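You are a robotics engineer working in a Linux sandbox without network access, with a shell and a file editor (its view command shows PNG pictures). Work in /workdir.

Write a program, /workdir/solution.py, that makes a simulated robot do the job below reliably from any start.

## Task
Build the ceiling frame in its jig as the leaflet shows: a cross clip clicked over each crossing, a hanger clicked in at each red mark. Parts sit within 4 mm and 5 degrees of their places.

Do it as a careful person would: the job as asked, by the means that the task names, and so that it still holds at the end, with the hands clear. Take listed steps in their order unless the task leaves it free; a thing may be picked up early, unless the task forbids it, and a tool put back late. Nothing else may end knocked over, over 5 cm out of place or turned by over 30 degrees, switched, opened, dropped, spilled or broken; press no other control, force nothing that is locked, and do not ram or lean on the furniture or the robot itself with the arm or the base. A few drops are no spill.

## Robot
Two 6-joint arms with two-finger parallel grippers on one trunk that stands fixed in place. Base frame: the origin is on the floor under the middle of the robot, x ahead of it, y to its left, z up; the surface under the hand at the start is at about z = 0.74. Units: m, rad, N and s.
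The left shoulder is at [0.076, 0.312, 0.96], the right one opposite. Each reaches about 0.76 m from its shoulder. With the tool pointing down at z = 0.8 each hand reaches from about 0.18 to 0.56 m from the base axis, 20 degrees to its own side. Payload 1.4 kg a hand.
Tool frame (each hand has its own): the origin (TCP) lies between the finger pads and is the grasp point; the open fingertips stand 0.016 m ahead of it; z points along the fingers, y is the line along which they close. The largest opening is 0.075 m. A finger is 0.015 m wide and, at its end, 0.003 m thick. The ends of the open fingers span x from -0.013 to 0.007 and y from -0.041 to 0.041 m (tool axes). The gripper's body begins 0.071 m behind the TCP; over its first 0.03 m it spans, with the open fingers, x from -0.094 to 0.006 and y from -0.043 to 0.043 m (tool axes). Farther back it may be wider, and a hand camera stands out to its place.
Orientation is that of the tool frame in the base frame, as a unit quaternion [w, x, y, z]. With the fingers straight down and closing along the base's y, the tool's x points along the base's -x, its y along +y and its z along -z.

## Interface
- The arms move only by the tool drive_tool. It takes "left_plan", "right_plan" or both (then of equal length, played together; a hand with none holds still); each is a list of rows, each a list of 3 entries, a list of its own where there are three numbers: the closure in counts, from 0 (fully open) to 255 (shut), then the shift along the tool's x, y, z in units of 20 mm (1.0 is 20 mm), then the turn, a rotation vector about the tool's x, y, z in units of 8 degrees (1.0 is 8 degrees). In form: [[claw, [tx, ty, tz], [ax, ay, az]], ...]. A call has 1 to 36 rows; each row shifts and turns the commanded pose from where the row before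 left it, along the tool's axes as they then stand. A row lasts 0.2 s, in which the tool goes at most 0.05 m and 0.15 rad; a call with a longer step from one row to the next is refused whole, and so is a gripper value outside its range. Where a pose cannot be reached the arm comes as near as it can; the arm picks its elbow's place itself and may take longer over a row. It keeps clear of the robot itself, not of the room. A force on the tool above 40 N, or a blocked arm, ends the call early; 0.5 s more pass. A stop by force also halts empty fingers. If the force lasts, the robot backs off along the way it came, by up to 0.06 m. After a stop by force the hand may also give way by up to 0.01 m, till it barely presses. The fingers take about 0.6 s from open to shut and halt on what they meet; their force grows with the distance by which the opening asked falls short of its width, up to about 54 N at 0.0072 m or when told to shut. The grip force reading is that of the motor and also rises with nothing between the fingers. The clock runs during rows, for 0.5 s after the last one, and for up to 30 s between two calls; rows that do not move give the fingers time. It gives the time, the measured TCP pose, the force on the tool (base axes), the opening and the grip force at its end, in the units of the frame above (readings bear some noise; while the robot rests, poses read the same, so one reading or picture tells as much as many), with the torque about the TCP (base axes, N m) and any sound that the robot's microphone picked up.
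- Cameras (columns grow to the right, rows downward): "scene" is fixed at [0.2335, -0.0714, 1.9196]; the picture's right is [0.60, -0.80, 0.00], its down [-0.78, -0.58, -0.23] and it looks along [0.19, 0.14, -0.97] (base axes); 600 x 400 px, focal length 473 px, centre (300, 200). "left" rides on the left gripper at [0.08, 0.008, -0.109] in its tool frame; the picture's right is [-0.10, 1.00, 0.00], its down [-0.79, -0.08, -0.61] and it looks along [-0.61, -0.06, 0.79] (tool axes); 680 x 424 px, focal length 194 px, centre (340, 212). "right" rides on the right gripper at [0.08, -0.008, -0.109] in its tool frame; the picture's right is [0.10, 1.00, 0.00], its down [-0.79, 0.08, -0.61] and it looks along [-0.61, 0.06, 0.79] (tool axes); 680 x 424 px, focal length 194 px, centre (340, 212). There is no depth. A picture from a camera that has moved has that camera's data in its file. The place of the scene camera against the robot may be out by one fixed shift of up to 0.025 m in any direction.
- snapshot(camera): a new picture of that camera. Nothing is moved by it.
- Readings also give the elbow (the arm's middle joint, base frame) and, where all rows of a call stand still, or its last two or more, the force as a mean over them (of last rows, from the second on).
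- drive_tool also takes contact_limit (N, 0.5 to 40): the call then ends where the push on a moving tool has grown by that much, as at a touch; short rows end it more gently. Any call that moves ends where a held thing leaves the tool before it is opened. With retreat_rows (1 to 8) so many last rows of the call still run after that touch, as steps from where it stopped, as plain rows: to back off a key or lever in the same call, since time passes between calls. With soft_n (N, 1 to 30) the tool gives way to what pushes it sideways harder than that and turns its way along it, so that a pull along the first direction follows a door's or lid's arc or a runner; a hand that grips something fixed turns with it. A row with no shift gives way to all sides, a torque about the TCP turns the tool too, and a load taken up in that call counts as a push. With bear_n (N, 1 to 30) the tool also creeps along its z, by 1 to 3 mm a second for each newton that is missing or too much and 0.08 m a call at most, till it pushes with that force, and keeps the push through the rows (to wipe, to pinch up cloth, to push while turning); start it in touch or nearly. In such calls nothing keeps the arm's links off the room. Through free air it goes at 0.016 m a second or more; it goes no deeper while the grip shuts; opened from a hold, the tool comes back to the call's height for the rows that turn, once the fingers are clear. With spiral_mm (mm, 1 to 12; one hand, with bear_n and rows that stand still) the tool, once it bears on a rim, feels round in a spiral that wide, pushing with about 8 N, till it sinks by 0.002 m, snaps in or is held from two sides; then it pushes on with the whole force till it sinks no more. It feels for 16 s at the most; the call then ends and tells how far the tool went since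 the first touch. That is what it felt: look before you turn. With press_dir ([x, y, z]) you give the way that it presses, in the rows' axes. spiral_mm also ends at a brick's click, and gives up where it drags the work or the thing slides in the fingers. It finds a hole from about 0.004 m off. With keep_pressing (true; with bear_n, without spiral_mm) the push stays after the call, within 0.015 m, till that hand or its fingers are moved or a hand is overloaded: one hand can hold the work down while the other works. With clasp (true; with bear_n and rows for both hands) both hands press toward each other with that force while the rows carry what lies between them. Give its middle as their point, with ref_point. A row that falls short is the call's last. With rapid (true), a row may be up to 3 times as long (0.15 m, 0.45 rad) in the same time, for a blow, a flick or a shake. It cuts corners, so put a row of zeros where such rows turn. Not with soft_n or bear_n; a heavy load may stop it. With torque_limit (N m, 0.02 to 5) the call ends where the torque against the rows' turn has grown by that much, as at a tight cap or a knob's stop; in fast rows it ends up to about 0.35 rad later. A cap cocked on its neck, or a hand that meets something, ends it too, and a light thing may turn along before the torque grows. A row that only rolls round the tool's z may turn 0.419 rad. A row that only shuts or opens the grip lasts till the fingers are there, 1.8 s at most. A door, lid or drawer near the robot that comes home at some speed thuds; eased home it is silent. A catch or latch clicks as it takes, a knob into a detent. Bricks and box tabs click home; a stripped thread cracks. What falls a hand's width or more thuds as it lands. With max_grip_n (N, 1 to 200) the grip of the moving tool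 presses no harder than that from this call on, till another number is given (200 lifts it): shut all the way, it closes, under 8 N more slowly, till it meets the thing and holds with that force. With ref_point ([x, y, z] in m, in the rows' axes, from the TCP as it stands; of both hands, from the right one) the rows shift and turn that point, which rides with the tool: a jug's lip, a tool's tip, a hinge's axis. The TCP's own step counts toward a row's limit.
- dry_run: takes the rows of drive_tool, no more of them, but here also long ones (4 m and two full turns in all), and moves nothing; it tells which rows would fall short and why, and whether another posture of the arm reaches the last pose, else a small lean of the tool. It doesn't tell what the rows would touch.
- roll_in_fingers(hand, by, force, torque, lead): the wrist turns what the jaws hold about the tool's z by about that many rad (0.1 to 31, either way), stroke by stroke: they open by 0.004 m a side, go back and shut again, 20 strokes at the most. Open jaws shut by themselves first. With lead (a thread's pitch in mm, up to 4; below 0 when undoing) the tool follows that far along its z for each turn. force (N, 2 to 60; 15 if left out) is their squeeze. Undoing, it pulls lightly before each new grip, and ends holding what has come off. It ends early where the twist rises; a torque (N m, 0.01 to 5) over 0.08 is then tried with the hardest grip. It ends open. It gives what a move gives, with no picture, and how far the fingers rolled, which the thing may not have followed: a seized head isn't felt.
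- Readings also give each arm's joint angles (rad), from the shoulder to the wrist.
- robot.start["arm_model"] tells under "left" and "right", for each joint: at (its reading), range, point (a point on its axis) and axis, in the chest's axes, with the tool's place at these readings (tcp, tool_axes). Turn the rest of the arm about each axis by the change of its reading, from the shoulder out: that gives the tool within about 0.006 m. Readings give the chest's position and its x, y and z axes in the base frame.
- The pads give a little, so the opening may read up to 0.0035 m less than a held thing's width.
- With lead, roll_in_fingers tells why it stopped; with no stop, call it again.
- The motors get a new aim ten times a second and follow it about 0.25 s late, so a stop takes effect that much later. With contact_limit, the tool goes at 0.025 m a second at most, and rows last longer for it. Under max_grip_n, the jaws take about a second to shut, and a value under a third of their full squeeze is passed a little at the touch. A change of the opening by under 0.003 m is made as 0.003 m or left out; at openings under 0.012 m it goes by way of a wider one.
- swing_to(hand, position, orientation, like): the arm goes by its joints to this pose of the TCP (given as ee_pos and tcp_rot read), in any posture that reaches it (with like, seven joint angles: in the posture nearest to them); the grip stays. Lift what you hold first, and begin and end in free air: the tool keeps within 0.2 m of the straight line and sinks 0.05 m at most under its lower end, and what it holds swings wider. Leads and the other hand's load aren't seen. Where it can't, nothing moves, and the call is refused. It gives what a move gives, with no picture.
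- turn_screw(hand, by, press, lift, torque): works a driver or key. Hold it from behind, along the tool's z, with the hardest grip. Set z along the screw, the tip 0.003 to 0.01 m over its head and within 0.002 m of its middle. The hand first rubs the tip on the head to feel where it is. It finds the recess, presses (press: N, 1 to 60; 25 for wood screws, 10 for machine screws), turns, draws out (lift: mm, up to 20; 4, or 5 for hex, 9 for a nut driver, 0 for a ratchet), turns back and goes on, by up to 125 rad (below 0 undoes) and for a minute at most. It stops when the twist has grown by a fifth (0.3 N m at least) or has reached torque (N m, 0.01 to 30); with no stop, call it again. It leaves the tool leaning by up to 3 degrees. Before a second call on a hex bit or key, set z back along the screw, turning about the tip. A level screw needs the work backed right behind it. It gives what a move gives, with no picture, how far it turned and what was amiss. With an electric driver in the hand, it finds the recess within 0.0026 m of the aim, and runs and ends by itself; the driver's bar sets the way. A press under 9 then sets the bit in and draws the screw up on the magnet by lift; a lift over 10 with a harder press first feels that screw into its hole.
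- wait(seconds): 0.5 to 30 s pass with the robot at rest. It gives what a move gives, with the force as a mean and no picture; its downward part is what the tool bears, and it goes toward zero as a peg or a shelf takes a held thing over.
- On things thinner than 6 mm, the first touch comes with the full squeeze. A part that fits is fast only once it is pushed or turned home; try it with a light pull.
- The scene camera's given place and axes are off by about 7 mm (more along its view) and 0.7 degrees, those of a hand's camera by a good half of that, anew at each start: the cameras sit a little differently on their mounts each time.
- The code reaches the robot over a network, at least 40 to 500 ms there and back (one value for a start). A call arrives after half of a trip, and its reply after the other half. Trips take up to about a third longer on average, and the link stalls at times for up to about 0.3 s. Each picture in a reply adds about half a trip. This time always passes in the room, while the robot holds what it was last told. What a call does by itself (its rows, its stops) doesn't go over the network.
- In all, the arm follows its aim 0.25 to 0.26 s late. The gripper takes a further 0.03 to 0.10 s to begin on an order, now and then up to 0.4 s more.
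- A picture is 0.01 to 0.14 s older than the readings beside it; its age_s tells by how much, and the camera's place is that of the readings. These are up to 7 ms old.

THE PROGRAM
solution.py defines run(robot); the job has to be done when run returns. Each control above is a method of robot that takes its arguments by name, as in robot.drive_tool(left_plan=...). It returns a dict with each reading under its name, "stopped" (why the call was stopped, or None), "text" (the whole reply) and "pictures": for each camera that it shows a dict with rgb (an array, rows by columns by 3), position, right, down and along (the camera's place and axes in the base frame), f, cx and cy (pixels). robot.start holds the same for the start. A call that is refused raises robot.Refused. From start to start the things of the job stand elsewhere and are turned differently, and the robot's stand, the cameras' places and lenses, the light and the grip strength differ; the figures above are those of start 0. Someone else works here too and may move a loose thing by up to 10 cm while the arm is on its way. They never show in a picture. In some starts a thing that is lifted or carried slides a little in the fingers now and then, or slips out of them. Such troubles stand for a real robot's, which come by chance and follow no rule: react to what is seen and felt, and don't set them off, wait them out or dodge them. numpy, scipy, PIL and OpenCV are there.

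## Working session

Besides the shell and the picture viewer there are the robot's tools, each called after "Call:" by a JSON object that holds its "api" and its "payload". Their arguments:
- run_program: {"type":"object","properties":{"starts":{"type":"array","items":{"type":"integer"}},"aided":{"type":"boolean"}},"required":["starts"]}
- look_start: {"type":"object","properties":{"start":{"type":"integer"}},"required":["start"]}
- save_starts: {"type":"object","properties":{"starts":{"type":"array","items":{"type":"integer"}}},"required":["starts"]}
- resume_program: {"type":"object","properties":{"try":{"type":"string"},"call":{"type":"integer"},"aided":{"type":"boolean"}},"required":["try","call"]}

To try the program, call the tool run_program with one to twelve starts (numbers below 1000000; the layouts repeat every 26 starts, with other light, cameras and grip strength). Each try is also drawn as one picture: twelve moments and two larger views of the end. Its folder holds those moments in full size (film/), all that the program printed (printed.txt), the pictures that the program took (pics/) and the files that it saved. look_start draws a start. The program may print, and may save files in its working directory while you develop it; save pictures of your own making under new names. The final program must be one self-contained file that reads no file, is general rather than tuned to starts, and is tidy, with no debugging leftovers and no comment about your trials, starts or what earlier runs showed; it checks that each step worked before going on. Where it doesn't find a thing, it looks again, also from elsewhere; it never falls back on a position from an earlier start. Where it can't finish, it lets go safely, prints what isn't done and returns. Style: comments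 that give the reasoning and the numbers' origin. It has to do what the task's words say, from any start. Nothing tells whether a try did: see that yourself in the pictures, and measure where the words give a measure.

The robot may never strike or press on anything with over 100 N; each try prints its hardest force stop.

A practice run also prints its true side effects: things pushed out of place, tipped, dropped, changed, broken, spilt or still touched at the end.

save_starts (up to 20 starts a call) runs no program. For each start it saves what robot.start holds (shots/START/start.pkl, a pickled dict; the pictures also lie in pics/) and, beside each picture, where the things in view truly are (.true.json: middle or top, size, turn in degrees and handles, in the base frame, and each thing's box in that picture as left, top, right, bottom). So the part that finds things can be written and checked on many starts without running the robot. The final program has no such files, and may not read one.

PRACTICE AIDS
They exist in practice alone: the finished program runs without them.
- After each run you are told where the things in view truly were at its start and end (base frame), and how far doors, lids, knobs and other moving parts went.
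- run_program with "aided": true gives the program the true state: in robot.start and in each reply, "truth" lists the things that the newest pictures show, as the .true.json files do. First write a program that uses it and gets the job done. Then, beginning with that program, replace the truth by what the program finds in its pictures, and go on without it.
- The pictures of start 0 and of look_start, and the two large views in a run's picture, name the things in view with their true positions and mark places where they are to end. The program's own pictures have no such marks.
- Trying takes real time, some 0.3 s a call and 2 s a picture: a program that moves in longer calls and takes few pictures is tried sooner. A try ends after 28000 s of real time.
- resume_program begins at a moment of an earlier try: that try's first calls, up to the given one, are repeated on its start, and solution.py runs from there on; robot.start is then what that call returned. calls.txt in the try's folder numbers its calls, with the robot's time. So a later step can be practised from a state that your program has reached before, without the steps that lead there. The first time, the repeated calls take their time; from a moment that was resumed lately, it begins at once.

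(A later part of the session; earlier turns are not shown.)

```bash
cd /workdir && sed -n 1,260p src/h_job.py
```

```text
# ---------------------------------------------------------------------------------------------
# The job
# ---------------------------------------------------------------------------------------------

# The rows of Job.pass_rim: share of the reach, depth under the rim (mm), share of the dip, share
# of the twist, push downward and push sideways (N).
SWEEP = np.array([
    (-1, -3, 1, 0, 0, 0), (-1, 0, 1, 0, 1, 0), (-1, 2, 1, 0, 2, 0), (-1, 3, 1, 0, 2, 0), (-1, 3, 1, 0, 2, 0),
    (-0.5, 3, 1, 0, 2, 0.2), (0, 3, 1, 0, 2, 0.4), (0.3, 3, 1, 0, 2, 0.7), (0.7, 4, 1, 0, 2, 0.7),
    (0.7, 4, 1, 0, 2, 0.7), (0.3, 5, 0.6, 1, 2, 0.7), (0.3, 5, 0.3, 1, 2, 0.5), (0, 6, 0, -1, 2, 0.2),
    (0, 6, 0, -1, 2, 0), (0, 6, 0, 1, 2, 0), (0, 6, 0, 1, 2, 0), (0, 6, 0, -0.5, 2, 0), (0, 6, 0, 0, 2, 0)])
# Where each hand looks from at first: azimuth from its shoulder (outward is positive), reach,
# height, lean and turn of the tool. The first views show the jig, the others the table around it.
SURVEY = [(-40, 0.30, 0.93, 0, 0), (-40, 0.34, 0.90, 0, -60), (-45, 0.44, 0.90, 15, 25), (-20, 0.48, 0.92, 20, 0),
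          (5, 0.47, 0.92, 14, 30), (-15, 0.45, 0.92, 0, 90), (5, 0.36, 0.92, 0, 90), (30, 0.40, 0.92, 0, 70),
          (40, 0.34, 0.92, 0, 20), (-15, 0.25, 0.93, 0, 85), (-5, 0.25, 0.95, 0, 0)]
STOCK = {LONGS: 2, SHORTS: 3, CLIPS: 6, HANGERS: 4}   # long ones first: a short one looks like half of one
THERE, GONE = 0.6, 0.45           # scores of a fit over which a part is there, and under which it is not
EMPTY = 4 * MM                    # fingers that are less open than this hold nothing


class Lost(Trouble):
    """A part is not where it was."""

    def __init__(self, part):
        super().__init__(f"a {part.kind.shape.name} is not where it was")
        self.part = part


def misfit(shape, T, seat):
    """How far the worst lower corner of a part is from its place in a seat: sideways, and in height."""
    corners = shape.lo * [(1, 1, 1), (-1, 1, 1), (1, -1, 1), (-1, -1, 1)]
    off = min((carry(T - seat @ turn, corners) for turn in TWINS), key=lambda d: norm(d).sum())
    return norm(off[:, :2]).max(), np.abs(off[:, 2]).max()


class Job:
    def __init__(self, robot):
        self.link = Link(robot)
        self.arms = [Arm(self.link, hand) for hand in ("left", "right")]
        self.arm = None           # the arm at work; the other one is parked
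        self.jig = self.leaflet = None
        self.surveys = 0
        self.parts = []
        self.held = None          # the part in the hand
        self.grasp = None         # the tool's pose in that part's frame
        self.grip = None          # the index of that grasp as it was planned

    def bodies(self, *without):
        """All that the hands must keep clear of. The frame is fixed by the first sight of the
        jig, which may be out by 25 mm, so the trunk is placed by the shoulders."""
        left, right = (arm.true_foot for arm in self.arms)
        trunk = pose((left + right) / 2, about(2, math.atan2(*(left - right)[:2] * (-1, 1))))
        fixed = [(TRUNK, trunk), (JIG, self.jig), (LEAFLET, self.leaflet)]
        return [b for b in fixed if b[1] is not None] + [p.body for p in self.parts if p not in without]

    # -- moving about --

    def use(self, arm):
        if self.arm not in (None, arm):
            self.park()
        self.arm = arm

    def park(self):
        self.travel(pose((0.22, 0.5 * self.arm.side, 0.97), tool_axes(50 * self.arm.side)))

    def travel(self, goal, run_up=False):
        """Takes the hand, with what it holds, to a tool pose."""
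        arm = self.arm
        load = None if self.held is None else carry(inv(self.grasp), self.held.kind.shape.points[::4])
        if norm(gap(goal, arm.tool)[:3]) > 0.1:
            arm.trim = np.eye(4)
        path = find_route(arm, arm.backward(goal), self.bodies(self.held), load)
        if path is None:
            raise Trouble("no free way for the hand")
        arm.follow(path, run_up=run_up)

    # -- seeing --

    def calibrate_camera(self):
        """The fingers' outline tells how the camera sits on its hand."""
        arm = self.arm
        pic = Picture(self.link.snapshot(arm.hand), np.eye(4), arm.mount, arm.opening)
        doubt = levered(spread((2.5, 2.5, 4.5), 0.25, arm.mount[:3, :3]), -arm.mount[:3, 3])
        match = locate(pic, Fingers(arm.opening), np.eye(4), doubt, tries=4000)
        log("camera", arm.hand, round(match.score, 2), np.round((inv(match.pose) @ arm.mount)[:3, 3] / MM, 1))  #DEV
        if match.score > 0.75:
            arm.mount = inv(match.pose) @ arm.mount
        return match.score > 0.75

    def observe(self):
        """A picture. If it shows enough of the jig, that corrects its pose and the arm's model."""
        arm = self.arm
        pic = arm.look()
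        if self.held is not None:
            self.held.pose = pic.tool @ inv(self.grasp)
        if arm.sightings:
            match = locate(pic, JIG, self.jig, pic.doubt(self.jig), [p.body for p in self.parts],
                           1000 if len(arm.sightings) > 3 else 6000)
        else:
            match = find_jig(pic)
        if match.score > (0.65 if arm.sightings else 0.7) and match.seen > 0.06 and match.odd < 8:
            if self.jig is None:
                self.jig = pose((*match.pose[:2, 3], TABLE), about(2, rotvec(match.pose[:3, :3])[2]))
            pic.tool_doubt = levered(match.covariance, pic.tool[:3, 3] - match.pose[:3, 3])
            pic.tool = self.jig @ inv(match.pose) @ pic.tool
            arm.learn(pic.tool, pic.tool_doubt)
            pic.sighted = True
        return pic

    def sight_held(self, pic, mm, degrees):
        """Fits the held part. The pads fix it across them; along them it may have slipped by so
        many mm and degrees. If the fit is poor, it is tried again for a larger slip."""
        part, matches = self.held, []
        if self.arm.opening < EMPTY:
            raise Lost(part)
        expected = pic.tool @ inv(self.grasp)
        skew = 0.7 if part.kind.square[self.grip] else 6
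        for mm, degrees in ((mm, degrees), (12, 15)):
            askew = skew + degrees / 10
            doubt = spread((mm, 0.5 + mm / 20, mm), (askew, degrees, askew), pic.tool[:3, :3])
            doubt = levered(doubt, expected[:3, 3] - carry(pic.tool, PAD[None])[0]) + spread(0.1, 0.05)
            matches.append(locate(pic, part.kind.shape, expected, doubt, self.bodies(part), 1000 + 500 * round(mm)))
            if matches[-1].score > 0.72:
                break
        match = max(matches, key=lambda m: m.score - 0.02 * matches.index(m))
        if match.score > 0.5:
            self.grasp = inv(match.pose) @ pic.tool
        part.pose = pic.tool @ inv(self.grasp)
        return match.score > 0.5

    def sight_part(self, pic, part, mm, degrees, anchor=False):
        """Fits a part that lies near its known pose. False if it shows to be gone, None if the
        picture doesn't tell. With anchor, the part's being level on the table corrects the hand's pose."""
        tilt, height = (0.3, 0.7) if part.level else (2, 1.5)
        doubt = pic.doubt(part.pose) + spread((mm, mm, height), (tilt, tilt, degrees))
        match = locate(pic, part.kind.shape, part.pose, doubt, self.bodies(part), 300 + 200 * round(mm), 2)
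        if match.score < THERE or match.seen < 0.1:
            return False if match.score < GONE and match.seen > 0.2 else None
        part.lay(match.pose)
        if anchor:
            fix = part.pose @ inv(match.pose)
            self.arm.trim, pic.tool = fix @ self.arm.trim, fix @ pic.tool
        return True

    def look_at(self, point, count):
        """Pictures of a spot from 0.25 m, each from another side."""
        R = tool_axes(RNG.uniform(-180, 180, 400), RNG.uniform(0, 40, 400))
        views = pose(point, R) @ pose((-0.035, 0, -0.14))
        costs = [hold_costs(arm, views, 0.12, 0, self.bodies()) + 0.3 * (arm is not self.arm) for arm in self.arms]
        k = int(np.argmin([np.sort(cost)[10] for cost in costs]))
        self.use(self.arms[k])
        self.arm.set_opening(0.075)
        pictures, cost = [], costs[k]
        while len(pictures) < count and np.isfinite(cost).any():
            view = views[cost.argmin()]
            self.travel(view)
            pictures.append(self.observe())
            cost += 2 * np.exp(-(norm(gap(views, view)[:, 3:]) / 0.7) ** 2)
        return pictures

    def tour(self, arm, jitter):
        """One hand's pictures of its half of the table."""
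        self.use(arm)
        arm.set_opening(0.075)
        calibrated, taken = bool(arm.sightings) or self.calibrate_camera(), []
        for view in SURVEY + RNG.uniform(-1, 1, (len(SURVEY), 5)) * (10, 0.02, 0.01, 0, 20) * jitter:
            azimuth, reach, height, pitch, turn = view
            p = arm.true_foot + about(2, azimuth * arm.side * DEG)[:, 0] * reach
            T = pose((p[0], p[1], height), tool_axes((azimuth + turn) * arm.side, pitch))
            q = arm.backward(T[None])
            if within_limits(q, 0).all() and hand_room(arm, q, arm.opening, self.bodies())[0] > 0.01:
                self.travel(T)
                calibrated = calibrated or self.calibrate_camera()
                taken.append((arm.read_joints, self.observe()))
        for joints, pic in taken:
            if not pic.sighted:   # by now the arm's model is better than when this was taken
                pic.tool, pic.tool_doubt = arm.predict(joints)[0], arm.doubt(joints)
        return [pic for joints, pic in taken]

    def survey(self):
        """Looks the table over with both hands, drops the loose parts that are no longer where
        they were, and adds those that are missing. Each survey looks from other places."""
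        again, self.surveys = self.surveys > 0, self.surveys + 1
        pictures = [pic for arm in self.arms[::-1] for pic in self.tour(arm, again)]
        if not all(arm.sightings for arm in self.arms):
            raise Trouble("the jig was not found")
        self.leaflet = find_leaflet(pictures, self.jig)
        for part in [part for part in self.parts if part.seat is None]:
            if verify(pictures, *part.body, self.bodies(part), not part.level).score < THERE:
                self.parts.remove(part)
        # Parts are laid out on the table, and clips upright; only later may they have fallen.
        areas = [((-0.17, -0.8), (0.48, 0.8), False)] + again * [((-0.17, -0.25), (0.2, 0.25), True)]
        for lo, hi, tipping in areas:
            for kind, count in STOCK.items():
                count -= sum(part.kind is kind for part in self.parts)
                rests = kind.rests[:1] if kind is CLIPS and not again else kind.rests
                found = count and search(pictures, kind.shape, rests, count, self.jig[:2, 3] + lo,
                                         self.jig[:2, 3] + hi, self.bodies(), tipping)
                self.parts += [Part(kind, T) for T in found or ()]
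        mark(self, "surveyed")  #DEV

    def find_again(self, part):
        """Searches for a part that was moved or has fallen: close by first, and then farther off."""
        self.parts.remove(part)
        spot, pictures = np.r_[part.middle[:2], TABLE + 0.02], []
        for radius, offsets in ((0.05, [(0, 0)]), (0.13, []), (0.2, [(0, 0.13), (0, -0.13), (0.08, 0), (-0.08, 0)])):
            for offset in offsets:
                pictures += self.look_at(spot + (*offset, 0), 1 if pictures else 3)
            found = search(pictures, part.kind.shape, part.kind.rests, 1, spot[:2] - radius, spot[:2] + radius,
                           self.bodies(), tipping=True, least=0.72 if radius < 0.1 else 0.66)
            if found:
                if part.seat is not None and max(misfit(part.kind.shape, found[0], part.seat)) > 6 * MM:
                    part.seat = None
                part.lay(found[0])
                self.parts.append(part)
                mark(self, "found again")  #DEV
                return

    # -- handling --

    def best_opening(self, tool, width):
        """The opening that leaves most room between a part and its neighbours."""
        openings = np.minimum(width + np.array([24, 20, 16, 12, 8]) * MM, 0.075)
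        q = np.tile(self.arm.backward(backed(tool, 3 * MM)), (len(openings), 1))
        return openings[np.argmax(np.round(hand_room(self.arm, q, openings, self.bodies()) / MM))]

    def check_around(self, part):
        """Looks at a part from close by, and at the loose parts around it."""
        pic = self.observe()
        if not self.sight_part(pic, part, 5, 4, anchor=True):
            raise Lost(part)
        for other in self.parts:
            near = other.kind.shape.distance(carry(inv(other.pose), pic.tool[None, :3, 3]))[0] < 0.13
            if near and other is not part and other.seat is None and self.sight_part(pic, other, 2, 2) is False:
                raise Lost(other)

    def pick(self, part, grip):
        arm, kind = self.arm, part.kind
        grasp, width, depth = kind.grasps[grip], kind.widths[grip], kind.depths[grip]
        arm.set_opening(self.best_opening(part.pose @ grasp, width))
        self.travel(backed(part.pose @ grasp, depth + 25 * MM), run_up=True)
        self.check_around(part)
        if np.isinf(hold_costs(arm, (part.pose @ grasp)[None], width, depth, self.bodies(part), 0.4)).all():
            raise Trouble("no room for the planned grip")
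        arm.settle(backed(part.pose @ grasp, depth + 3 * MM), 1.5 * MM)
        if not self.sight_part(self.observe(), part, 1.5, 1.5, anchor=True):
            raise Lost(part)
        if norm(gap(backed(part.pose @ grasp, depth + 3 * MM), arm.tool)[:2]) > 1.5 * MM:
            arm.settle(backed(part.pose @ grasp, depth + 3 * MM), 1.5 * MM)
        arrived = arm.arrive(part.pose @ grasp) < 5 * MM
        if arrived:
            arm.set_opening(0)
        if not arrived or abs(arm.opening - width) > (4 if kind.square[grip] else 10) * MM:
            log("   opening", arm.opening, width, arrived)  #DEV
            arm.set_opening(self.best_opening(arm.tool, width))
            arm.line(backed(arm.tool, depth + 15 * MM))
            raise Trouble(f"the fingers did not close on a {kind.shape.name}")
```

```bash
cd /workdir && sed -n 260,510p src/h_job.py; cat build.py; cat dev/hooks.py 2>/dev/null | head -120; ls dev
```

```text
            raise Trouble(f"the fingers did not close on a {kind.shape.name}")
        self.held, self.grasp, self.grip = part, inv(part.pose) @ arm.tool, grip
        self.link.snapped = False
        arm.line(raised(arm.tool, LIFT))
        self.sight_held(self.observe(), 2, 3)

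    def release(self):
        arm, part = self.arm, self.held
        part.pose = arm.tool @ inv(self.grasp)
        opening, self.held = self.best_opening(arm.tool, arm.opening), None
        arm.set_opening(opening)
        arm.line(backed(arm.tool, part.kind.depths[self.grip] + 20 * MM))

    def press(self, place, force):
        """Holds the part at a pose and pushes it straight down with this force."""
        arm = self.arm
        aims = arm.bearing(place @ self.grasp, inv(self.grasp)[:3, 3], -force * UP)
        arm.play(arm.paced(np.linspace(arm.aim, aims, 9), 0.006 + 0.0005 * force))

    def put_down(self, place):
        arm, part, grasp = self.arm, self.held, self.grasp
        self.travel(raised(place @ grasp, 20 * MM), run_up=True)
        self.sight_held(self.observe(), 3, 4)
        if not within_limits(arm.backward(place @ self.grasp), 0) or (place @ (grasp - self.grasp))[2, 3] > 5 * MM:
            raise Trouble(f"a {part.kind.shape.name} has slid in the fingers")
        arm.settle(raised(place @ self.grasp, 8 * MM), 2 * MM, 1)
        self.press(place, 1.5)
        self.press(arm.tool @ inv(self.grasp), 0)
        self.release()
        part.lay(Ground(self.bodies(part)).drop(part.kind.shape, place[None])[0])
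        if self.sight_part(self.observe(), part, 3, 3) is False:
            raise Lost(part)

    def rake(self, part):
        """Draws a part nearer under the shut fingertips."""
        plan = plan_rake(self.arms, part, self.bodies(part))
        if plan is None:
            raise Trouble(f"a {part.kind.shape.name} is out of reach")
        arm, tool, pull = plan
        log("rake", part.kind.shape.name, arm.hand, part.middle, lean(tool) / DEG, pull)  #DEV
        self.use(arm)
        arm.set_opening(0.075)
        self.travel(backed(raised(tool, 25 * MM), 30 * MM), run_up=True)
        before = part.middle
        self.check_around(part)
        tool = pose(part.middle - before) @ tool
        arm.set_opening(0)
        arm.settle(raised(tool, 12 * MM), 2 * MM)
        shares = np.r_[0, 0, np.linspace(0, 1, math.ceil(norm(pull) / 0.006)), 1]
        aims = arm.bearing(pose(np.outer(shares, pull)) @ tool, FINGERTIP, -2.5 * UP + pull / norm(pull))
        arm.play(np.r_[arm.paced(np.linspace(arm.aim, aims[0], 9), 0.006), aims])
        arm.line(backed(raised(pose(pull) @ tool, 40 * MM), 10 * MM), 0.012)
        part.pose = pose(pull) @ part.pose
        self.find_again(part)

    # -- fitting --

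    def seat_now(self, pic, seat):
        """A clip's or hanger's seat as the channels under it lie: they have some play in the jig."""
        shift = np.zeros(3)
        for part in self.parts if self.held.kind.snaps else ():
            if part.seat is not None and not part.kind.snaps and abs((inv(part.seat) @ seat)[1, 3]) < 0.02:
                if self.sight_part(pic, part, 1, 0.4) is False or max(misfit(*part.body, part.seat)) > 5 * MM:
                    part.pose = part.seat
                moved = (part.pose @ inv(part.seat) @ seat - seat)[:3, 3] * (1, 1, 0)
                across = part.seat[:3, 1]
                shift += across * (moved @ across) if self.held.kind is CLIPS else moved
        return pose(np.clip(shift, -3 * MM, 3 * MM)) @ seat

    def line_up(self, seat, height):
        """Brings the held part over its seat by sight. Gives the seat as it was last seen."""
        arm, part = self.arm, self.held
        for k in range(4):
            pic = self.observe()
            if not self.sight_held(pic, *((1.5, 2) if k else (5, 5))) and k:
                raise Trouble(f"the held {part.kind.shape.name} can't be made out")
            now = self.seat_now(pic, seat)
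            side, high = misfit(*part.body, raised(now, height))
            log(f"  aim {np.round(gap(part.pose, raised(now, height)) / np.repeat([MM, DEG], 3), 1)} worst {side / MM:.1f} {high / MM:.1f} seat {np.round(gap(now, seat)[:2] / MM, 1)}")  #DEV
            q = arm.backward((now @ self.grasp)[None])
            if not within_limits(q, 0.2).all() or hand_room(arm, q, arm.opening, self.bodies(part))[0] < -2 * MM:
                raise Trouble(f"a {part.kind.shape.name} has slid in the fingers")
            if side < 2 * MM and high < 4 * MM or k == 3:
                return now
            arm.settle(raised(now, height) @ self.grasp, 1.5 * MM)

    def pass_rim(self, seat, rim, attempt):
        """Works the part past a place where it has less play than the hand's aim is good for.

        It comes down off-centre with one edge dipped, so that this edge is sure to be inside,
        and slides over under a light push until the edge meets the wall and the rest drops in.
        Then it is levelled and twisted a little to and fro. Each attempt takes another corner."""
        arm, (height, reach, dip) = self.arm, rim
        size = (self.held.kind.shape.hi - self.held.kind.shape.lo)[:2]
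        lead = np.array([(1, 1), (-1, -1), (1, -1), (-1, 1)][attempt % 4]) * (reach > 0)
        tilt = (lead * dip / size)[::-1] * (-1, 1)
        over, depth, tilted, twist, down, side = SWEEP.T
        moves = np.c_[np.outer(over, lead * reach), np.maximum(height - depth * MM, 0), np.outer(tilted, tilt),
                      twist * min(1.5 * DEG, 6 * MM / size[0])]
        force = np.outer(down, -UP) + np.outer(side, seat[:3, :2] @ lead)
        aims = arm.bearing(seat @ nudge(np.eye(4), moves) @ self.grasp, inv(self.grasp)[:3, 3], force)
        arm.play(np.r_[arm.paced(np.linspace(arm.aim, aims[0], 9), 0.008), aims])
        status(self, seat, f"rim {height / MM:.0f}")  #DEV
        return (arm.tool @ inv(self.grasp) - seat)[2, 3] < height - 2.5 * MM

    def push_home(self, seat):
        """Presses the part down, and if it snaps in, harder and harder until that is heard.
        Resting on a rim it would be twisted out of the fingers, so it is first seen to be down."""
        kind = self.held.kind
        self.press(seat, 3)
        status(self, seat, "light")  #DEV
        if not self.link.snapped:
            self.sight_held(self.observe(), 1.5, 3)
            side, high = misfit(*self.held.body, seat)
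            log("   seen", np.round(gap(self.held.pose, seat) / np.repeat([MM, DEG], 3), 1), round(side / MM, 1), round(high / MM, 1))  #DEV
            if side > 5 * MM or high > min(0.75 * kind.rims[-1][0], 5 * MM):
                return False
        for force in (8, 13, 18, 23, 28, 33) if kind.snaps else ():
            if not self.link.snapped:
                self.press(seat, force)
                status(self, seat, f"F {force}")  #DEV
        self.press(seat, 0.5)
        return self.link.snapped or not kind.snaps

    def insert(self, seat):
        part, rims = self.held, self.held.kind.rims
        height = rims[0][0] + 8 * MM
        self.travel(raised(seat @ self.grasp, height + 4 * MM), run_up=True)
        for attempt in range(5):
            now = self.line_up(seat, height)
            mark(self, "aimed")  #DEV
            passed = all(self.pass_rim(now, rim, attempt) or rim is rims[-1] for rim in rims)
            if passed and self.push_home(now) or self.link.snapped:
                return self.leave_in(seat)
            self.arm.line(raised(now, height) @ self.grasp, run_up=True)
        raise Trouble(f"a {part.kind.shape.name} does not go in")

    def leave_in(self, seat):
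        """Lets go of the part in its seat. A snap proves that it is home; a channel is looked at."""
        part = self.held
        part.seat, part.level = seat, True
        self.release()
        part.pose = seat
        if not part.kind.snaps:
            if self.sight_part(self.observe(), part, 2, 1) is False:
                raise Lost(part)
            log("   inspect", np.round(np.array(misfit(*part.body, seat)) / MM, 1))  #DEV
            if max(misfit(*part.body, seat)) > 5 * MM:
                part.seat, part.level = None, False

    # -- the whole job --

    def empty_seats(self, kind, seats):
        filled = [part.seat[:3, 3] for part in self.parts if part.kind is kind and part.seat is not None]
        return [S for S in self.jig @ np.array(seats) if all(norm(S[:3, 3] - p) > 0.01 for p in filled)]

    def next_step(self):
        """The first step of the leaflet that is not finished: its kind and its empty seats."""
        steps = [(kind, self.empty_seats(kind, seats)) for kind, seats in STEPS]
        return next((step for step in steps if step[1]), None)

    def advance(self, kind, seats, may_seat):
        """Takes one part of this kind to a seat, or a stage nearer to one."""
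        if self.held is None:
            loose = [part for part in self.parts if part.kind is kind and part.seat is None]
            if not loose:
                self.survey()
                raise Trouble(f"a {kind.shape.name} had to be searched for")
            # What lies on the jig goes first, as it may be in the way of the others.
            on_jig = [part for part in loose if (np.abs(carry(inv(self.jig), part.middle[None])) < JIG.hi)[0, :2].all()]
            plan = Plan(self.arms, self.jig, kind, seats, self.bodies())
            choice = on_jig and plan.choose(on_jig, self.bodies) or plan.choose(loose, self.bodies)
            if choice is None:
                part = min(loose, key=lambda p: p.tried.min() + min(norm(p.middle - a.foot) for a in self.arms))
                part.tried += 0.1
                return self.rake(part)
            part, side, grip = choice
            unlike = norm(gap(kind.grasps, kind.grasps[grip]) / np.repeat([30 * MM, 25 * DEG], 3))
            part.tried[side] += 0.6 * np.exp(-unlike ** 2)
            self.use(self.arms[side])
            log("picking", kind.shape.name, self.arm.hand, part.middle.round(3).tolist(), f"lean {lean(part.pose @ kind.grasps[grip]) / DEG:.0f}", (carry(kind.grasps[grip], PAD[None])[0] / MM).round())  #DEV
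            self.pick(part, grip)
            log("picked", self.arm.opening, np.round(gap(self.grasp, kind.grasps[grip]) / np.repeat([MM, DEG], 3), 1))  #DEV
        plan = Plan(self.arms, self.jig, kind, seats, self.bodies(self.held))
        found = plan.destination(self.arm, self.grasp, self.grip, may_seat)
        if found is None:
            raise Trouble(f"no place for the held {kind.shape.name}")
        place, final = found
        log("to", "seat" if final else "stopover", ((inv(self.jig) @ place)[:3, 3] / MM).round(), f"up {place[2, 2]:.1f} lean {lean(place @ self.grasp) / DEG:.0f}")  #DEV
        return self.insert(place) if final else self.put_down(place)

    def recover(self, trouble):
        """Gets the hand clear after a trouble, and looks for what is lost."""
        arm, part, lost = self.arm, self.held, getattr(trouble, "part", None)
        if part is not None:
            arm.set_opening(0)    # if the part is gone, this gives the fingers time to show it
            T = arm.tool @ inv(self.grasp)
            if self.link.snapped:
                self.leave_in(min(self.next_step()[1], key=lambda seat: misfit(part.kind.shape, T, seat)) )
            elif arm.opening < EMPTY:
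                part.pose, self.held, lost = T, None, part
        if arm.tool[2, 3] < TABLE + 0.12:
            arm.line(raised(arm.tool, 40 * MM))
        if lost is not None:
            self.find_again(lost)

    def inspect(self):
        """A last look at the frame from three sides. A part that is not seen in its seat is searched for."""
        pictures = self.look_at(self.jig[:3, 3] + 0.07 * UP, 3)
        for part in list(self.parts):
            match = verify(pictures, *part.body, self.bodies(part), tipping=True)
            log("   final", part.kind.shape.name, round(match.score, 2), np.round(np.array(misfit(part.kind.shape, match.pose, part.seat)) / MM, 1))  #DEV

    def build(self):
        trouble, in_a_row = None, 0
        for _ in range(120):
            try:
                if trouble is not None:
                    last, trouble = trouble, None
                    self.recover(last)
                # Parts that are not known of may be in the way, and may be what goes wrong.
                while self.held is None and self.surveys < 3 and len(self.parts) < sum(STOCK.values()):
                    self.survey()
                if self.held is None and in_a_row % 4 == 3:
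                    self.survey()
                step = self.next_step()
                if step is None:
                    self.inspect()
                    return
                self.advance(*step, may_seat=self.held is None or not in_a_row)
                mark(self, "advanced")  #DEV
                in_a_row = 0
            except Trouble as caught:
                print("Trouble:", caught)
                trouble, in_a_row = caught, in_a_row + 1
                if in_a_row > 9:
                    return


def run(robot):
    job = Job(robot)
    job.build()
    job.park()
import sys,glob,re
mode=sys.argv[1] if len(sys.argv)>1 else 'lib'
src=''.join(open(f).read() for f in sorted(glob.glob('/workdir/src/*.py')))
open('/workdir/dev/sol.py','w').write(src)
if mode=='final':
    out=[l for l in src.split('\n') if '#DEV' not in l]
    open('/workdir/solution.py','w').write('\n'.join(out))
elif mode!='lib':
    open('/workdir/solution.py','w').write(src+'\n'+open('/workdir/dev/hooks.py').read()+'\n'+(open(mode).read() if mode!='dev' else ''))
# ================= development hooks =================
import os as _os, sys as _sys, pickle as _pk, time as _time, json as _json, traceback as _tb, resource as _res
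np.set_printoptions(precision=2,suppress=True,linewidth=170)
_START=int(_os.getcwd().split('start')[-1].split('_')[0].split('-')[0]) if 'start' in _os.getcwd() else -1
_KINDS={'s':SHORTS,'l':LONGS,'c':CLIPS,'h':HANGERS}
_LOG=open('dev.txt','w'); _print=print
def log(*a): _print(*a,file=_LOG,flush=True)
def print(*a,**k): log('>>> [%d]'%(SPY.n if SPY else 0),*a); _print(*a,flush=True)
class Spy:
    def __init__(s,robot,n0=0):
        s.r=robot; s.start=robot.start; s.n=n0; s.f=open('log.pkl','wb'); s.t0=_time.time(); s.last=robot.start; s.wait_=0; s.truth=None
    def rec(s,*a): _pk.dump(a,s.f); s.f.flush()
    def __getattr__(s,name):
        fn=getattr(s.r,name)
        if name=='Refused': return fn
        def call(**kw):
            t=_time.time(); o=fn(**kw); s.n+=1; s.wait_+=_time.time()-t
            if name!='snapshot': s.last=o
            s.truth=o.get('truth') or s.truth
            s.rec('call',s.n,name,kw,{k:v for k,v in o.items() if k!='pictures'})
            if name!='snapshot':
                extra=[l for l in o.get('text','').split('\n') if not l.startswith(('t:','left_','right_','chest','left joints','right joints','truth','stops so far'))]
                if extra: log('   [%d]'%s.n,' | '.join(extra)[:250])
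            return o
        return call
SPY=None
_look=Arm.look
def _look2(self):
    pic=_look(self); pic.id=SPY.n
    SPY.rec('pic',pic.id,self.hand,cv2.imencode('.png',pic.rgb)[1],pic.tool,pic.mount,pic.opening,self.read_joints); del pic.rgb; return pic
Arm.look=_look2
_locate=locate
def locate(pic,shape,expected,doubt,others=(),*a,**k):
    m=_locate(pic,shape,expected,doubt,others,*a,**k); who=_sys._getframe(1).f_code.co_name
    if SPY and hasattr(pic,'id') and who not in('find_jig','verify','<listcomp>'):
        SPY.rec('fit',pic.id,shape.name,pic.tool,expected,doubt,[(s.name,T) for s,T in others],m.pose,m.score,m.seen,m.odd,who)
        e=gap(m.pose,expected)
        if m.seen: log('      #%d %s %s sc %.2f seen %.2f odd %.1f'%(pic.id,who,shape.name,m.score,m.seen,m.odd),np.round(e[:3]*1000,1),np.round(e[3:]/DEG,1))
    return m
def mark(job,tag):
    st=dict(n=SPY.n,surveys=job.surveys,jig=job.jig,leaflet=job.leaflet,parts=[dict(p.__dict__,kind=p.kind.shape.name[0]) for p in job.parts],grasp=job.grasp,grip=job.grip,arm=job.arms.index(job.arm),
            held=job.parts.index(job.held) if job.held else None,arms=[{k:v for k,v in a.__dict__.items() if k!='link'} for a in job.arms])
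    _pk.dump(st,open('ck%d.pkl'%SPY.n,'wb'))
    log('== call %d t %.0f real %.0f (calls %.0f cpu %.0f, %d MB): %s, seated %d/%d'%(SPY.n,SPY.last['t'],_time.time()-SPY.t0,SPY.wait_,_time.process_time(),_res.getrusage(0).ru_maxrss/1024,tag,sum(p.seat is not None for p in job.parts),len(job.parts)))
    if tag in('surveyed','found again') and SPY.truth:
        try: log('   truth err',[(p.kind.shape.name[0],round(1000*min(norm(np.array(t['centre'])-p.middle) for t in SPY.truth))) for p in job.parts])
        except Exception: pass
def restore(job,path):
    st=_pk.load(open(path,'rb')); job.jig,job.leaflet,job.grasp,job.grip=st['jig'],st['leaflet'],st['grasp'],st['grip']; job.parts=[]; job.surveys=st['surveys']; job.arm=job.arms[st['arm']]
    for d in st['parts']:
        p=Part(_KINDS[d['kind']],d['pose']); p.__dict__.update(d,kind=p.kind); job.parts.append(p)
    job.held=None if st['held'] is None else job.parts[st['held']]
    for a,d in zip(job.arms,st['arms']): a.__dict__.update(d)
    SPY.n=st['n']
_Job=Job; CK=[None]
def Job(robot):
    global SPY
    SPY=Spy(robot); job=_Job(SPY)
    if CK[0]: restore(job,'/workdir/runs/'+CK[0])
    return job
def status(job,seat,tag):
    a=job.arm; T=a.tool@inv(job.grasp); e=gap(T,seat); F=np.array(a.reading('force')); M=np.array(a.reading('torque'))+np.cross(a.tool[:3,3]-T[:3,3],[0,0,F[2]])
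    log('  ',tag,'[%d]'%SPY.n,np.round(e[:3]*1000,1),np.round(e[3:]/DEG,1),'F',F,'M',np.round(M,2),a.opening); return e
_run=run
def run(robot):
    try: _run(robot)
    except BaseException: log(_tb.format_exc()); raise
__pycache__
armcal.py
ba2.py
ba3.py
ck.py
finger.py
hooks.py
jig7.pkl
jigba.py
jigfit.py
jigs.pkl
lay2.py
layouts.py
lg.sh
modelba.py
partba.py
reach.py
rect.py
show.py
sol.py
src_ctx3
src_ctx4
t1.py
t_arm.py
t_beam.py
t_cov.py
t_det.py
t_drop.py
t_finger.py
t_fric.py
t_fric2.py
t_jig.py
t_leaf.py
t_plan.py
t_stiff.py
t_sv.py
t_truth.py
t_z.py
util.py
view.py
vis.py
x1.py
x2.py
x3.py
x4.py
x5.py
x6.py
x7.py
xcommon.py
xlib.py
```

```bash
cd /workdir && cat dev/view.py dev/ck.py dev/lg.sh; ls runs | tail -30; ls runs/016_start22 | head -20; nproc; free -g
```

```text
# view.py run id[:zoom] ...   overlays of logged fits
from util import *
import glob
SH={s.name:s for s in(JIG,SHORT,LONG,CLIP,HANGER,LEAFLET,TRUNK)}
FOC={}
def load(run):
    for h in("left","right"):
        g=sorted(glob.glob("/workdir/runs/%s*/pics/*_%s.json"%(run,h)))
        if g: j=json.load(open(g[0])); FOC[h]=j.get("f",j.get("focal_px",194.))
    f=open(glob.glob('/workdir/runs/%s*/log.pkl'%run)[0],'rb');L=[]
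    while True:
        try: L.append(pickle.load(f))
        except Exception: return L
def mkpic(r):
    p=Picture(dict(rgb=cv2.imdecode(r[3],1),f=FOC.get(r[2],194.),cx=340.,cy=212.),r[4],r[5],r[6]); p.hand=r[2]; p.q=r[7]; p.n=r[1]; return p
def render(L,n,scale,crop=None,raw=False):
    pic=mkpic([r for r in L if r[0]=='pic' and r[1]==n][0]); o=cv2.resize(pic.rgb,None,fx=scale,fy=scale,interpolation=cv2.INTER_CUBIC); txt=str(n)
    for r in L:
        if r[0]=='fit' and r[1]==n and r[2] in SH and not raw:
            pic.tool=r[3]; sh=SH[r[2]]; T=r[7]; txt+=' %s %.2f'%(r[2][:4],r[8])
            P,D=visible_edges(pic,sh,T,[(SH[a],b) for a,b in r[6]])
            if len(P)==0: continue
            uv=pic.project(carry(T,P))[0]; q=pic.offsets(carry(T,P),D@T[:3,:3].T,1.0)[2]
            for u,g in zip((uv+.5)*scale-.5,q): cv2.circle(o,(int(u[0]*16),int(u[1]*16)),int(8+2*scale),(0,255,0) if g>.4 else (255,0,0),-1,cv2.LINE_AA,4)
    o=o[::-1,::-1]
    if crop: o=o[int(crop[1]*scale):int(crop[3]*scale),int(crop[0]*scale):int(crop[2]*scale)]
    return label(o,txt)
if __name__=='__main__':
    L=load(sys.argv[1]); tiles=[]; A=sys.argv[2:]; cols=1 if len(A)==1 else 2 if len(A)<=6 else 3; W=1500//cols if cols==1 else 1800//cols
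    for a in A:
        n,*c=a.split(':'); raw=n.endswith('r'); n=int(n.rstrip('r'))
        crop=None if not c else (220,150,460,330) if c[0]=='z' else [int(v) for v in c[0].split(',')]
        tiles.append(render(L,n,W/(crop[2]-crop[0] if crop else 680),crop,raw))
    sheet(tiles,cols)
from view import *
import sol
_K={'s':SHORTS,'l':LONGS,'c':CLIPS,'h':HANGERS}
def job_at(run,n=None):
    fs=sorted(glob.glob('/workdir/runs/%s/ck*.pkl'%run),key=lambda f:int(f.split('ck')[-1][:-4]))
    if n is not None: fs=[f for f in fs if int(f.split('ck')[-1][:-4])<=n]
    st=pickle.load(open(fs[-1],'rb')); L=load(run)
    class R: start=[r for r in L if r[0]=='call' and r[2]!='snapshot' and r[1]<=(n or st['n'])][-1][4]
    job=Job(R); job.jig,job.leaflet,job.grasp,job.grip=st['jig'],st['leaflet'],st['grasp'],st['grip']; job.arm=job.arms[st['arm']]
    for d in st['parts']:
        p=Part(_K[d['kind']],d['pose']); p.__dict__.update(d,kind=p.kind); job.parts.append(p)
    job.held=None if st['held'] is None else job.parts[st['held']]
    for a,d in zip(job.arms,st['arms']): a.__dict__.update(d)
    return job,L
#!/bin/bash
# lg.sh RUN from to [pattern to drop]  : compact log between call numbers
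awk -v a=$2 -v b=$3 '{ if (match($0,/(#|call |\[)[0-9]+[] ]/)) { s=substr($0,RSTART,RLENGTH); gsub(/[^0-9]/,"",s); if ($0 ~ /^ *#|^==|^>>>|rim|light|^   F |^   \[/) n=s+0 } if (n>=a && n<=b) print }' /workdir/runs/$1/dev.txt | grep -v "^   [a-z]* \?[a-z]* 0\.[0-9][0-9] 0\.[0-9][0-9] " | grep -v "${4:-observe jig}" | sed -e 's/  */ /g' -e 's/\[ /[/g' -e 's/ \]/]/g' -e 's/real .*MB)//' -e 's/channel//' -e 's/sight_//' | cut -c1-170
003_start1
004_start7
005_start22
006_start7
007_start23
008_start23
009_start23
010_start23
011_start23
012_start23
013_start22
013_start7
014_start15
014_start18
014_start22
014_start3
015_start15
015_start18
015_start22
015_start5
016_start1
016_start10
016_start15
016_start2
016_start22
016_start3
016_start6
016_start7
calls.txt
ck106.pkl
ck113.pkl
ck127.pkl
ck134.pkl
ck148.pkl
ck158.pkl
ck169.pkl
ck174.pkl
ck185.pkl
ck199.pkl
ck217.pkl
ck226.pkl
ck233.pkl
ck246.pkl
ck255.pkl
ck280.pkl
ck296.pkl
ck299.pkl
ck302.pkl
2
               total        used        free      shared  buff/cache   available
Mem:               3           0           3           0           0           3
Swap:              0           0           0
```

```bash
cd /workdir && for s in 1 2 3 6 7 10 15 22; do echo "=== $s"; grep -E ">>>" runs/016_start$s/dev.txt | cut -c1-140 | head -45; grep -E "^== call" runs/016_start$s/dev.txt | tail -1; done
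```

```text
=== 1
>>> [20] Trouble: row 3 steps farther than a row can; nothing moved
>>> [211] Trouble: a clip has slid in the fingers
>>> [215] Trouble: a clip has slid in the fingers
>>> [327] Trouble: a clip does not go in
>>> [418] Trouble: a clip does not go in
>>> [653] Trouble: a hanger has slid in the fingers
>>> [663] Trouble: a hanger is not where it was
== call 721 t 1466 real 2643 (calls 2433 cpu 169, 333 MB): advanced, seated 15/15
=== 2
>>> [182] Trouble: a clip has slid in the fingers
>>> [192] Trouble: a clip is not where it was
>>> [226] Trouble: a clip has slid in the fingers
>>> [236] Trouble: a clip is not where it was
>>> [255] Trouble: a clip has slid in the fingers
>>> [285] Trouble: a clip has slid in the fingers
>>> [289] Trouble: a clip has slid in the fingers
>>> [302] Trouble: a clip is not where it was
>>> [377] Trouble: a clip does not go in
>>> [381] Trouble: a clip has slid in the fingers
>>> [462] Trouble: a clip has slid in the fingers
>>> [476] Trouble: a clip is not where it was
>>> [630] Trouble: a clip has slid in the fingers
>>> [643] Trouble: a clip is not where it was
>>> [654] Trouble: a clip is not where it was
>>> [702] Trouble: a clip has slid in the fingers
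>>> [715] Trouble: a clip is not where it was
>>> [734] Trouble: a clip has slid in the fingers
>>> [747] Trouble: a clip is not where it was
>>> [758] Trouble: a clip is not where it was
>>> [777] Trouble: the fingers did not close on a clip
>>> [901] Trouble: a clip does not go in
>>> [953] Trouble: a clip has slid in the fingers
>>> [966] Trouble: a clip is not where it was
>>> [977] Trouble: a clip is not where it was
>>> [1134] Trouble: a clip is not where it was
>>> [1375] Trouble: a hanger does not go in
>>> [2455] Trouble: stopped in row 16 (right hand): the force on the tool passed its limit at 40 N (the readings are from after the stop); t
>>> [2683] Trouble: stopped in row 16 (right hand): the force on the tool passed its limit at 40 N (the readings are from after the stop); t
== call 2739 t 6522 real 9755 (calls 8417 cpu 1288, 282 MB): advanced, seated 14/15
=== 3
>>> [102] Trouble: a short channel is not where it was
>>> [208] Trouble: a clip is not where it was
>>> [261] Trouble: a clip has slid in the fingers
>>> [274] Trouble: a clip is not where it was
>>> [534] Trouble: the fingers did not close on a hanger
>>> [584] Trouble: stopped in row 2 (right hand): the force on the tool passed its limit at 40 N (the readings are from after the stop); the
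>>> [597] Trouble: a hanger has slid in the fingers
>>> [617] Trouble: stopped in row 5 (right hand): the held thing left the tool; the commanded pose is now the measured one
== call 683 t 1193 real 2288 (calls 2108 cpu 156, 282 MB): advanced, seated 15/15
=== 6
>>> [208] Trouble: a clip has slid in the fingers
>>> [241] Trouble: a clip has slid in the fingers
>>> [294] Trouble: a clip does not go in
>>> [297] Trouble: stopped in row 15 (left hand): the held thing left the tool; the commanded pose is now the measured one
>>> [347] Trouble: a clip does not go in
>>> [399] Trouble: a clip does not go in
>>> [456] Trouble: a clip does not go in
>>> [506] Trouble: a clip does not go in
>>> [558] Trouble: a clip does not go in
>>> [613] Trouble: a clip does not go in
>>> [665] Trouble: a clip does not go in
>>> [717] Trouble: a clip does not go in
>>> [772] Trouble: a clip does not go in
>>> [802] Trouble: a clip has slid in the fingers
>>> [812] Trouble: a clip is not where it was
>>> [833] Trouble: a clip has slid in the fingers
>>> [886] Trouble: a clip does not go in
>>> [939] Trouble: a clip does not go in
>>> [992] Trouble: a clip does not go in
>>> [1044] Trouble: a clip does not go in
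>>> [1099] Trouble: a clip does not go in
>>> [1157] Trouble: a clip does not go in
>>> [1211] Trouble: a clip does not go in
>>> [1263] Trouble: a clip does not go in
>>> [1316] Trouble: a clip does not go in
>>> [1371] Trouble: a clip does not go in
>>> [1376] Trouble: stopped in row 4 (right hand): the held thing left the tool; the commanded pose is now the measured one
>>> [1433] Trouble: a clip does not go in
>>> [1489] Trouble: a clip does not go in
>>> [1547] Trouble: a clip does not go in
>>> [1586] Trouble: a clip has slid in the fingers
>>> [1596] Trouble: a clip is not where it was
>>> [1621] Trouble: a clip is not where it was
>>> [1707] Trouble: a clip has slid in the fingers
>>> [1752] Trouble: a clip has slid in the fingers
>>> [1867] Trouble: a clip is not where it was
>>> [1879] Trouble: a clip is not where it was
>>> [1891] Trouble: a clip is not where it was
>>> [1958] Trouble: a clip has slid in the fingers
>>> [2054] Trouble: a clip is not where it was
>>> [2068] Trouble: a clip is not where it was
>>> [2079] Trouble: a hanger is not where it was
>>> [2161] Trouble: a clip is not where it was
>>> [2173] Trouble: a clip is not where it was
>>> [2197] Trouble: a clip is not where it was
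== call 2737 t 5817 real 10678 (calls 9923 cpu 701, 299 MB): advanced, seated 12/14
=== 7
>>> [468] Trouble: a hanger does not go in
== call 572 t 1037 real 1927 (calls 1764 cpu 114, 282 MB): advanced, seated 15/15
=== 10
>>> [109] Trouble: stopped in row 5 (left hand): the held thing left the tool; the commanded pose is now the measured one
>>> [163] Trouble: a short channel is not where it was
>>> [248] Trouble: a long channel does not go in
>>> [261] Trouble: a clip is not where it was
>>> [318] Trouble: stopped in row 7 (left hand): the held thing left the tool; the commanded pose is now the measured one
>>> [331] Trouble: a long channel is not where it was
>>> [371] Trouble: a clip is not where it was
>>> [392] Trouble: the fingers did not close on a clip
>>> [404] Trouble: the fingers did not close on a clip
>>> [457] Trouble: a clip is not where it was
>>> [601] Trouble: a clip does not go in
>>> [685] Trouble: a clip is out of reach
>>> [686] Trouble: a clip is out of reach
>>> [687] Trouble: a clip is out of reach
>>> [735] Trouble: a clip is out of reach
>>> [735] Trouble: a clip is out of reach
>>> [735] Trouble: a clip is out of reach
>>> [735] Trouble: a clip is out of reach
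>>> [783] Trouble: a clip is out of reach
>>> [783] Trouble: a clip is out of reach
>>> [783] Trouble: a clip is out of reach
== call 783 t 1421 real 2458 (calls 2159 cpu 253, 299 MB): surveyed, seated 10/15
=== 15
>>> [79] Trouble: no place for the held short channel
>>> [81] Trouble: no place for the held short channel
>>> [83] Trouble: no place for the held short channel
>>> [85] Trouble: no place for the held short channel
>>> [86] Trouble: no place for the held short channel
>>> [87] Trouble: no place for the held short channel
>>> [88] Trouble: no place for the held short channel
>>> [89] Trouble: no place for the held short channel
>>> [90] Trouble: no place for the held short channel
>>> [91] Trouble: no place for the held short channel
== call 69 t 145 real 273 (calls 196 cpu 39, 282 MB): advanced, seated 1/15
=== 22
>>> [189] Trouble: a long channel does not go in
>>> [270] Trouble: a clip has slid in the fingers
>>> [322] Trouble: a clip is not where it was
>>> [352] Trouble: a clip is not where it was
>>> [390] Trouble: a clip does not go in
>>> [400] Trouble: a clip is not where it was
>>> [499] Trouble: a clip does not go in
>>> [531] Trouble: a clip has slid in the fingers
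>>> [544] Trouble: a clip is not where it was
>>> [589] Trouble: a clip has slid in the fingers
>>> [602] Trouble: a clip is not where it was
>>> [672] Trouble: a clip is not where it was
>>> [692] Trouble: a clip has slid in the fingers
>>> [694] Trouble: no place for the held clip
>>> [696] Trouble: no place for the held clip
>>> [697] Trouble: no place for the held clip
>>> [698] Trouble: no place for the held clip
>>> [699] Trouble: no place for the held clip
>>> [700] Trouble: no place for the held clip
>>> [701] Trouble: no place for the held clip
>>> [702] Trouble: no place for the held clip
== call 680 t 1390 real 2486 (calls 2272 cpu 172, 279 MB): found again, seated 8/15
```

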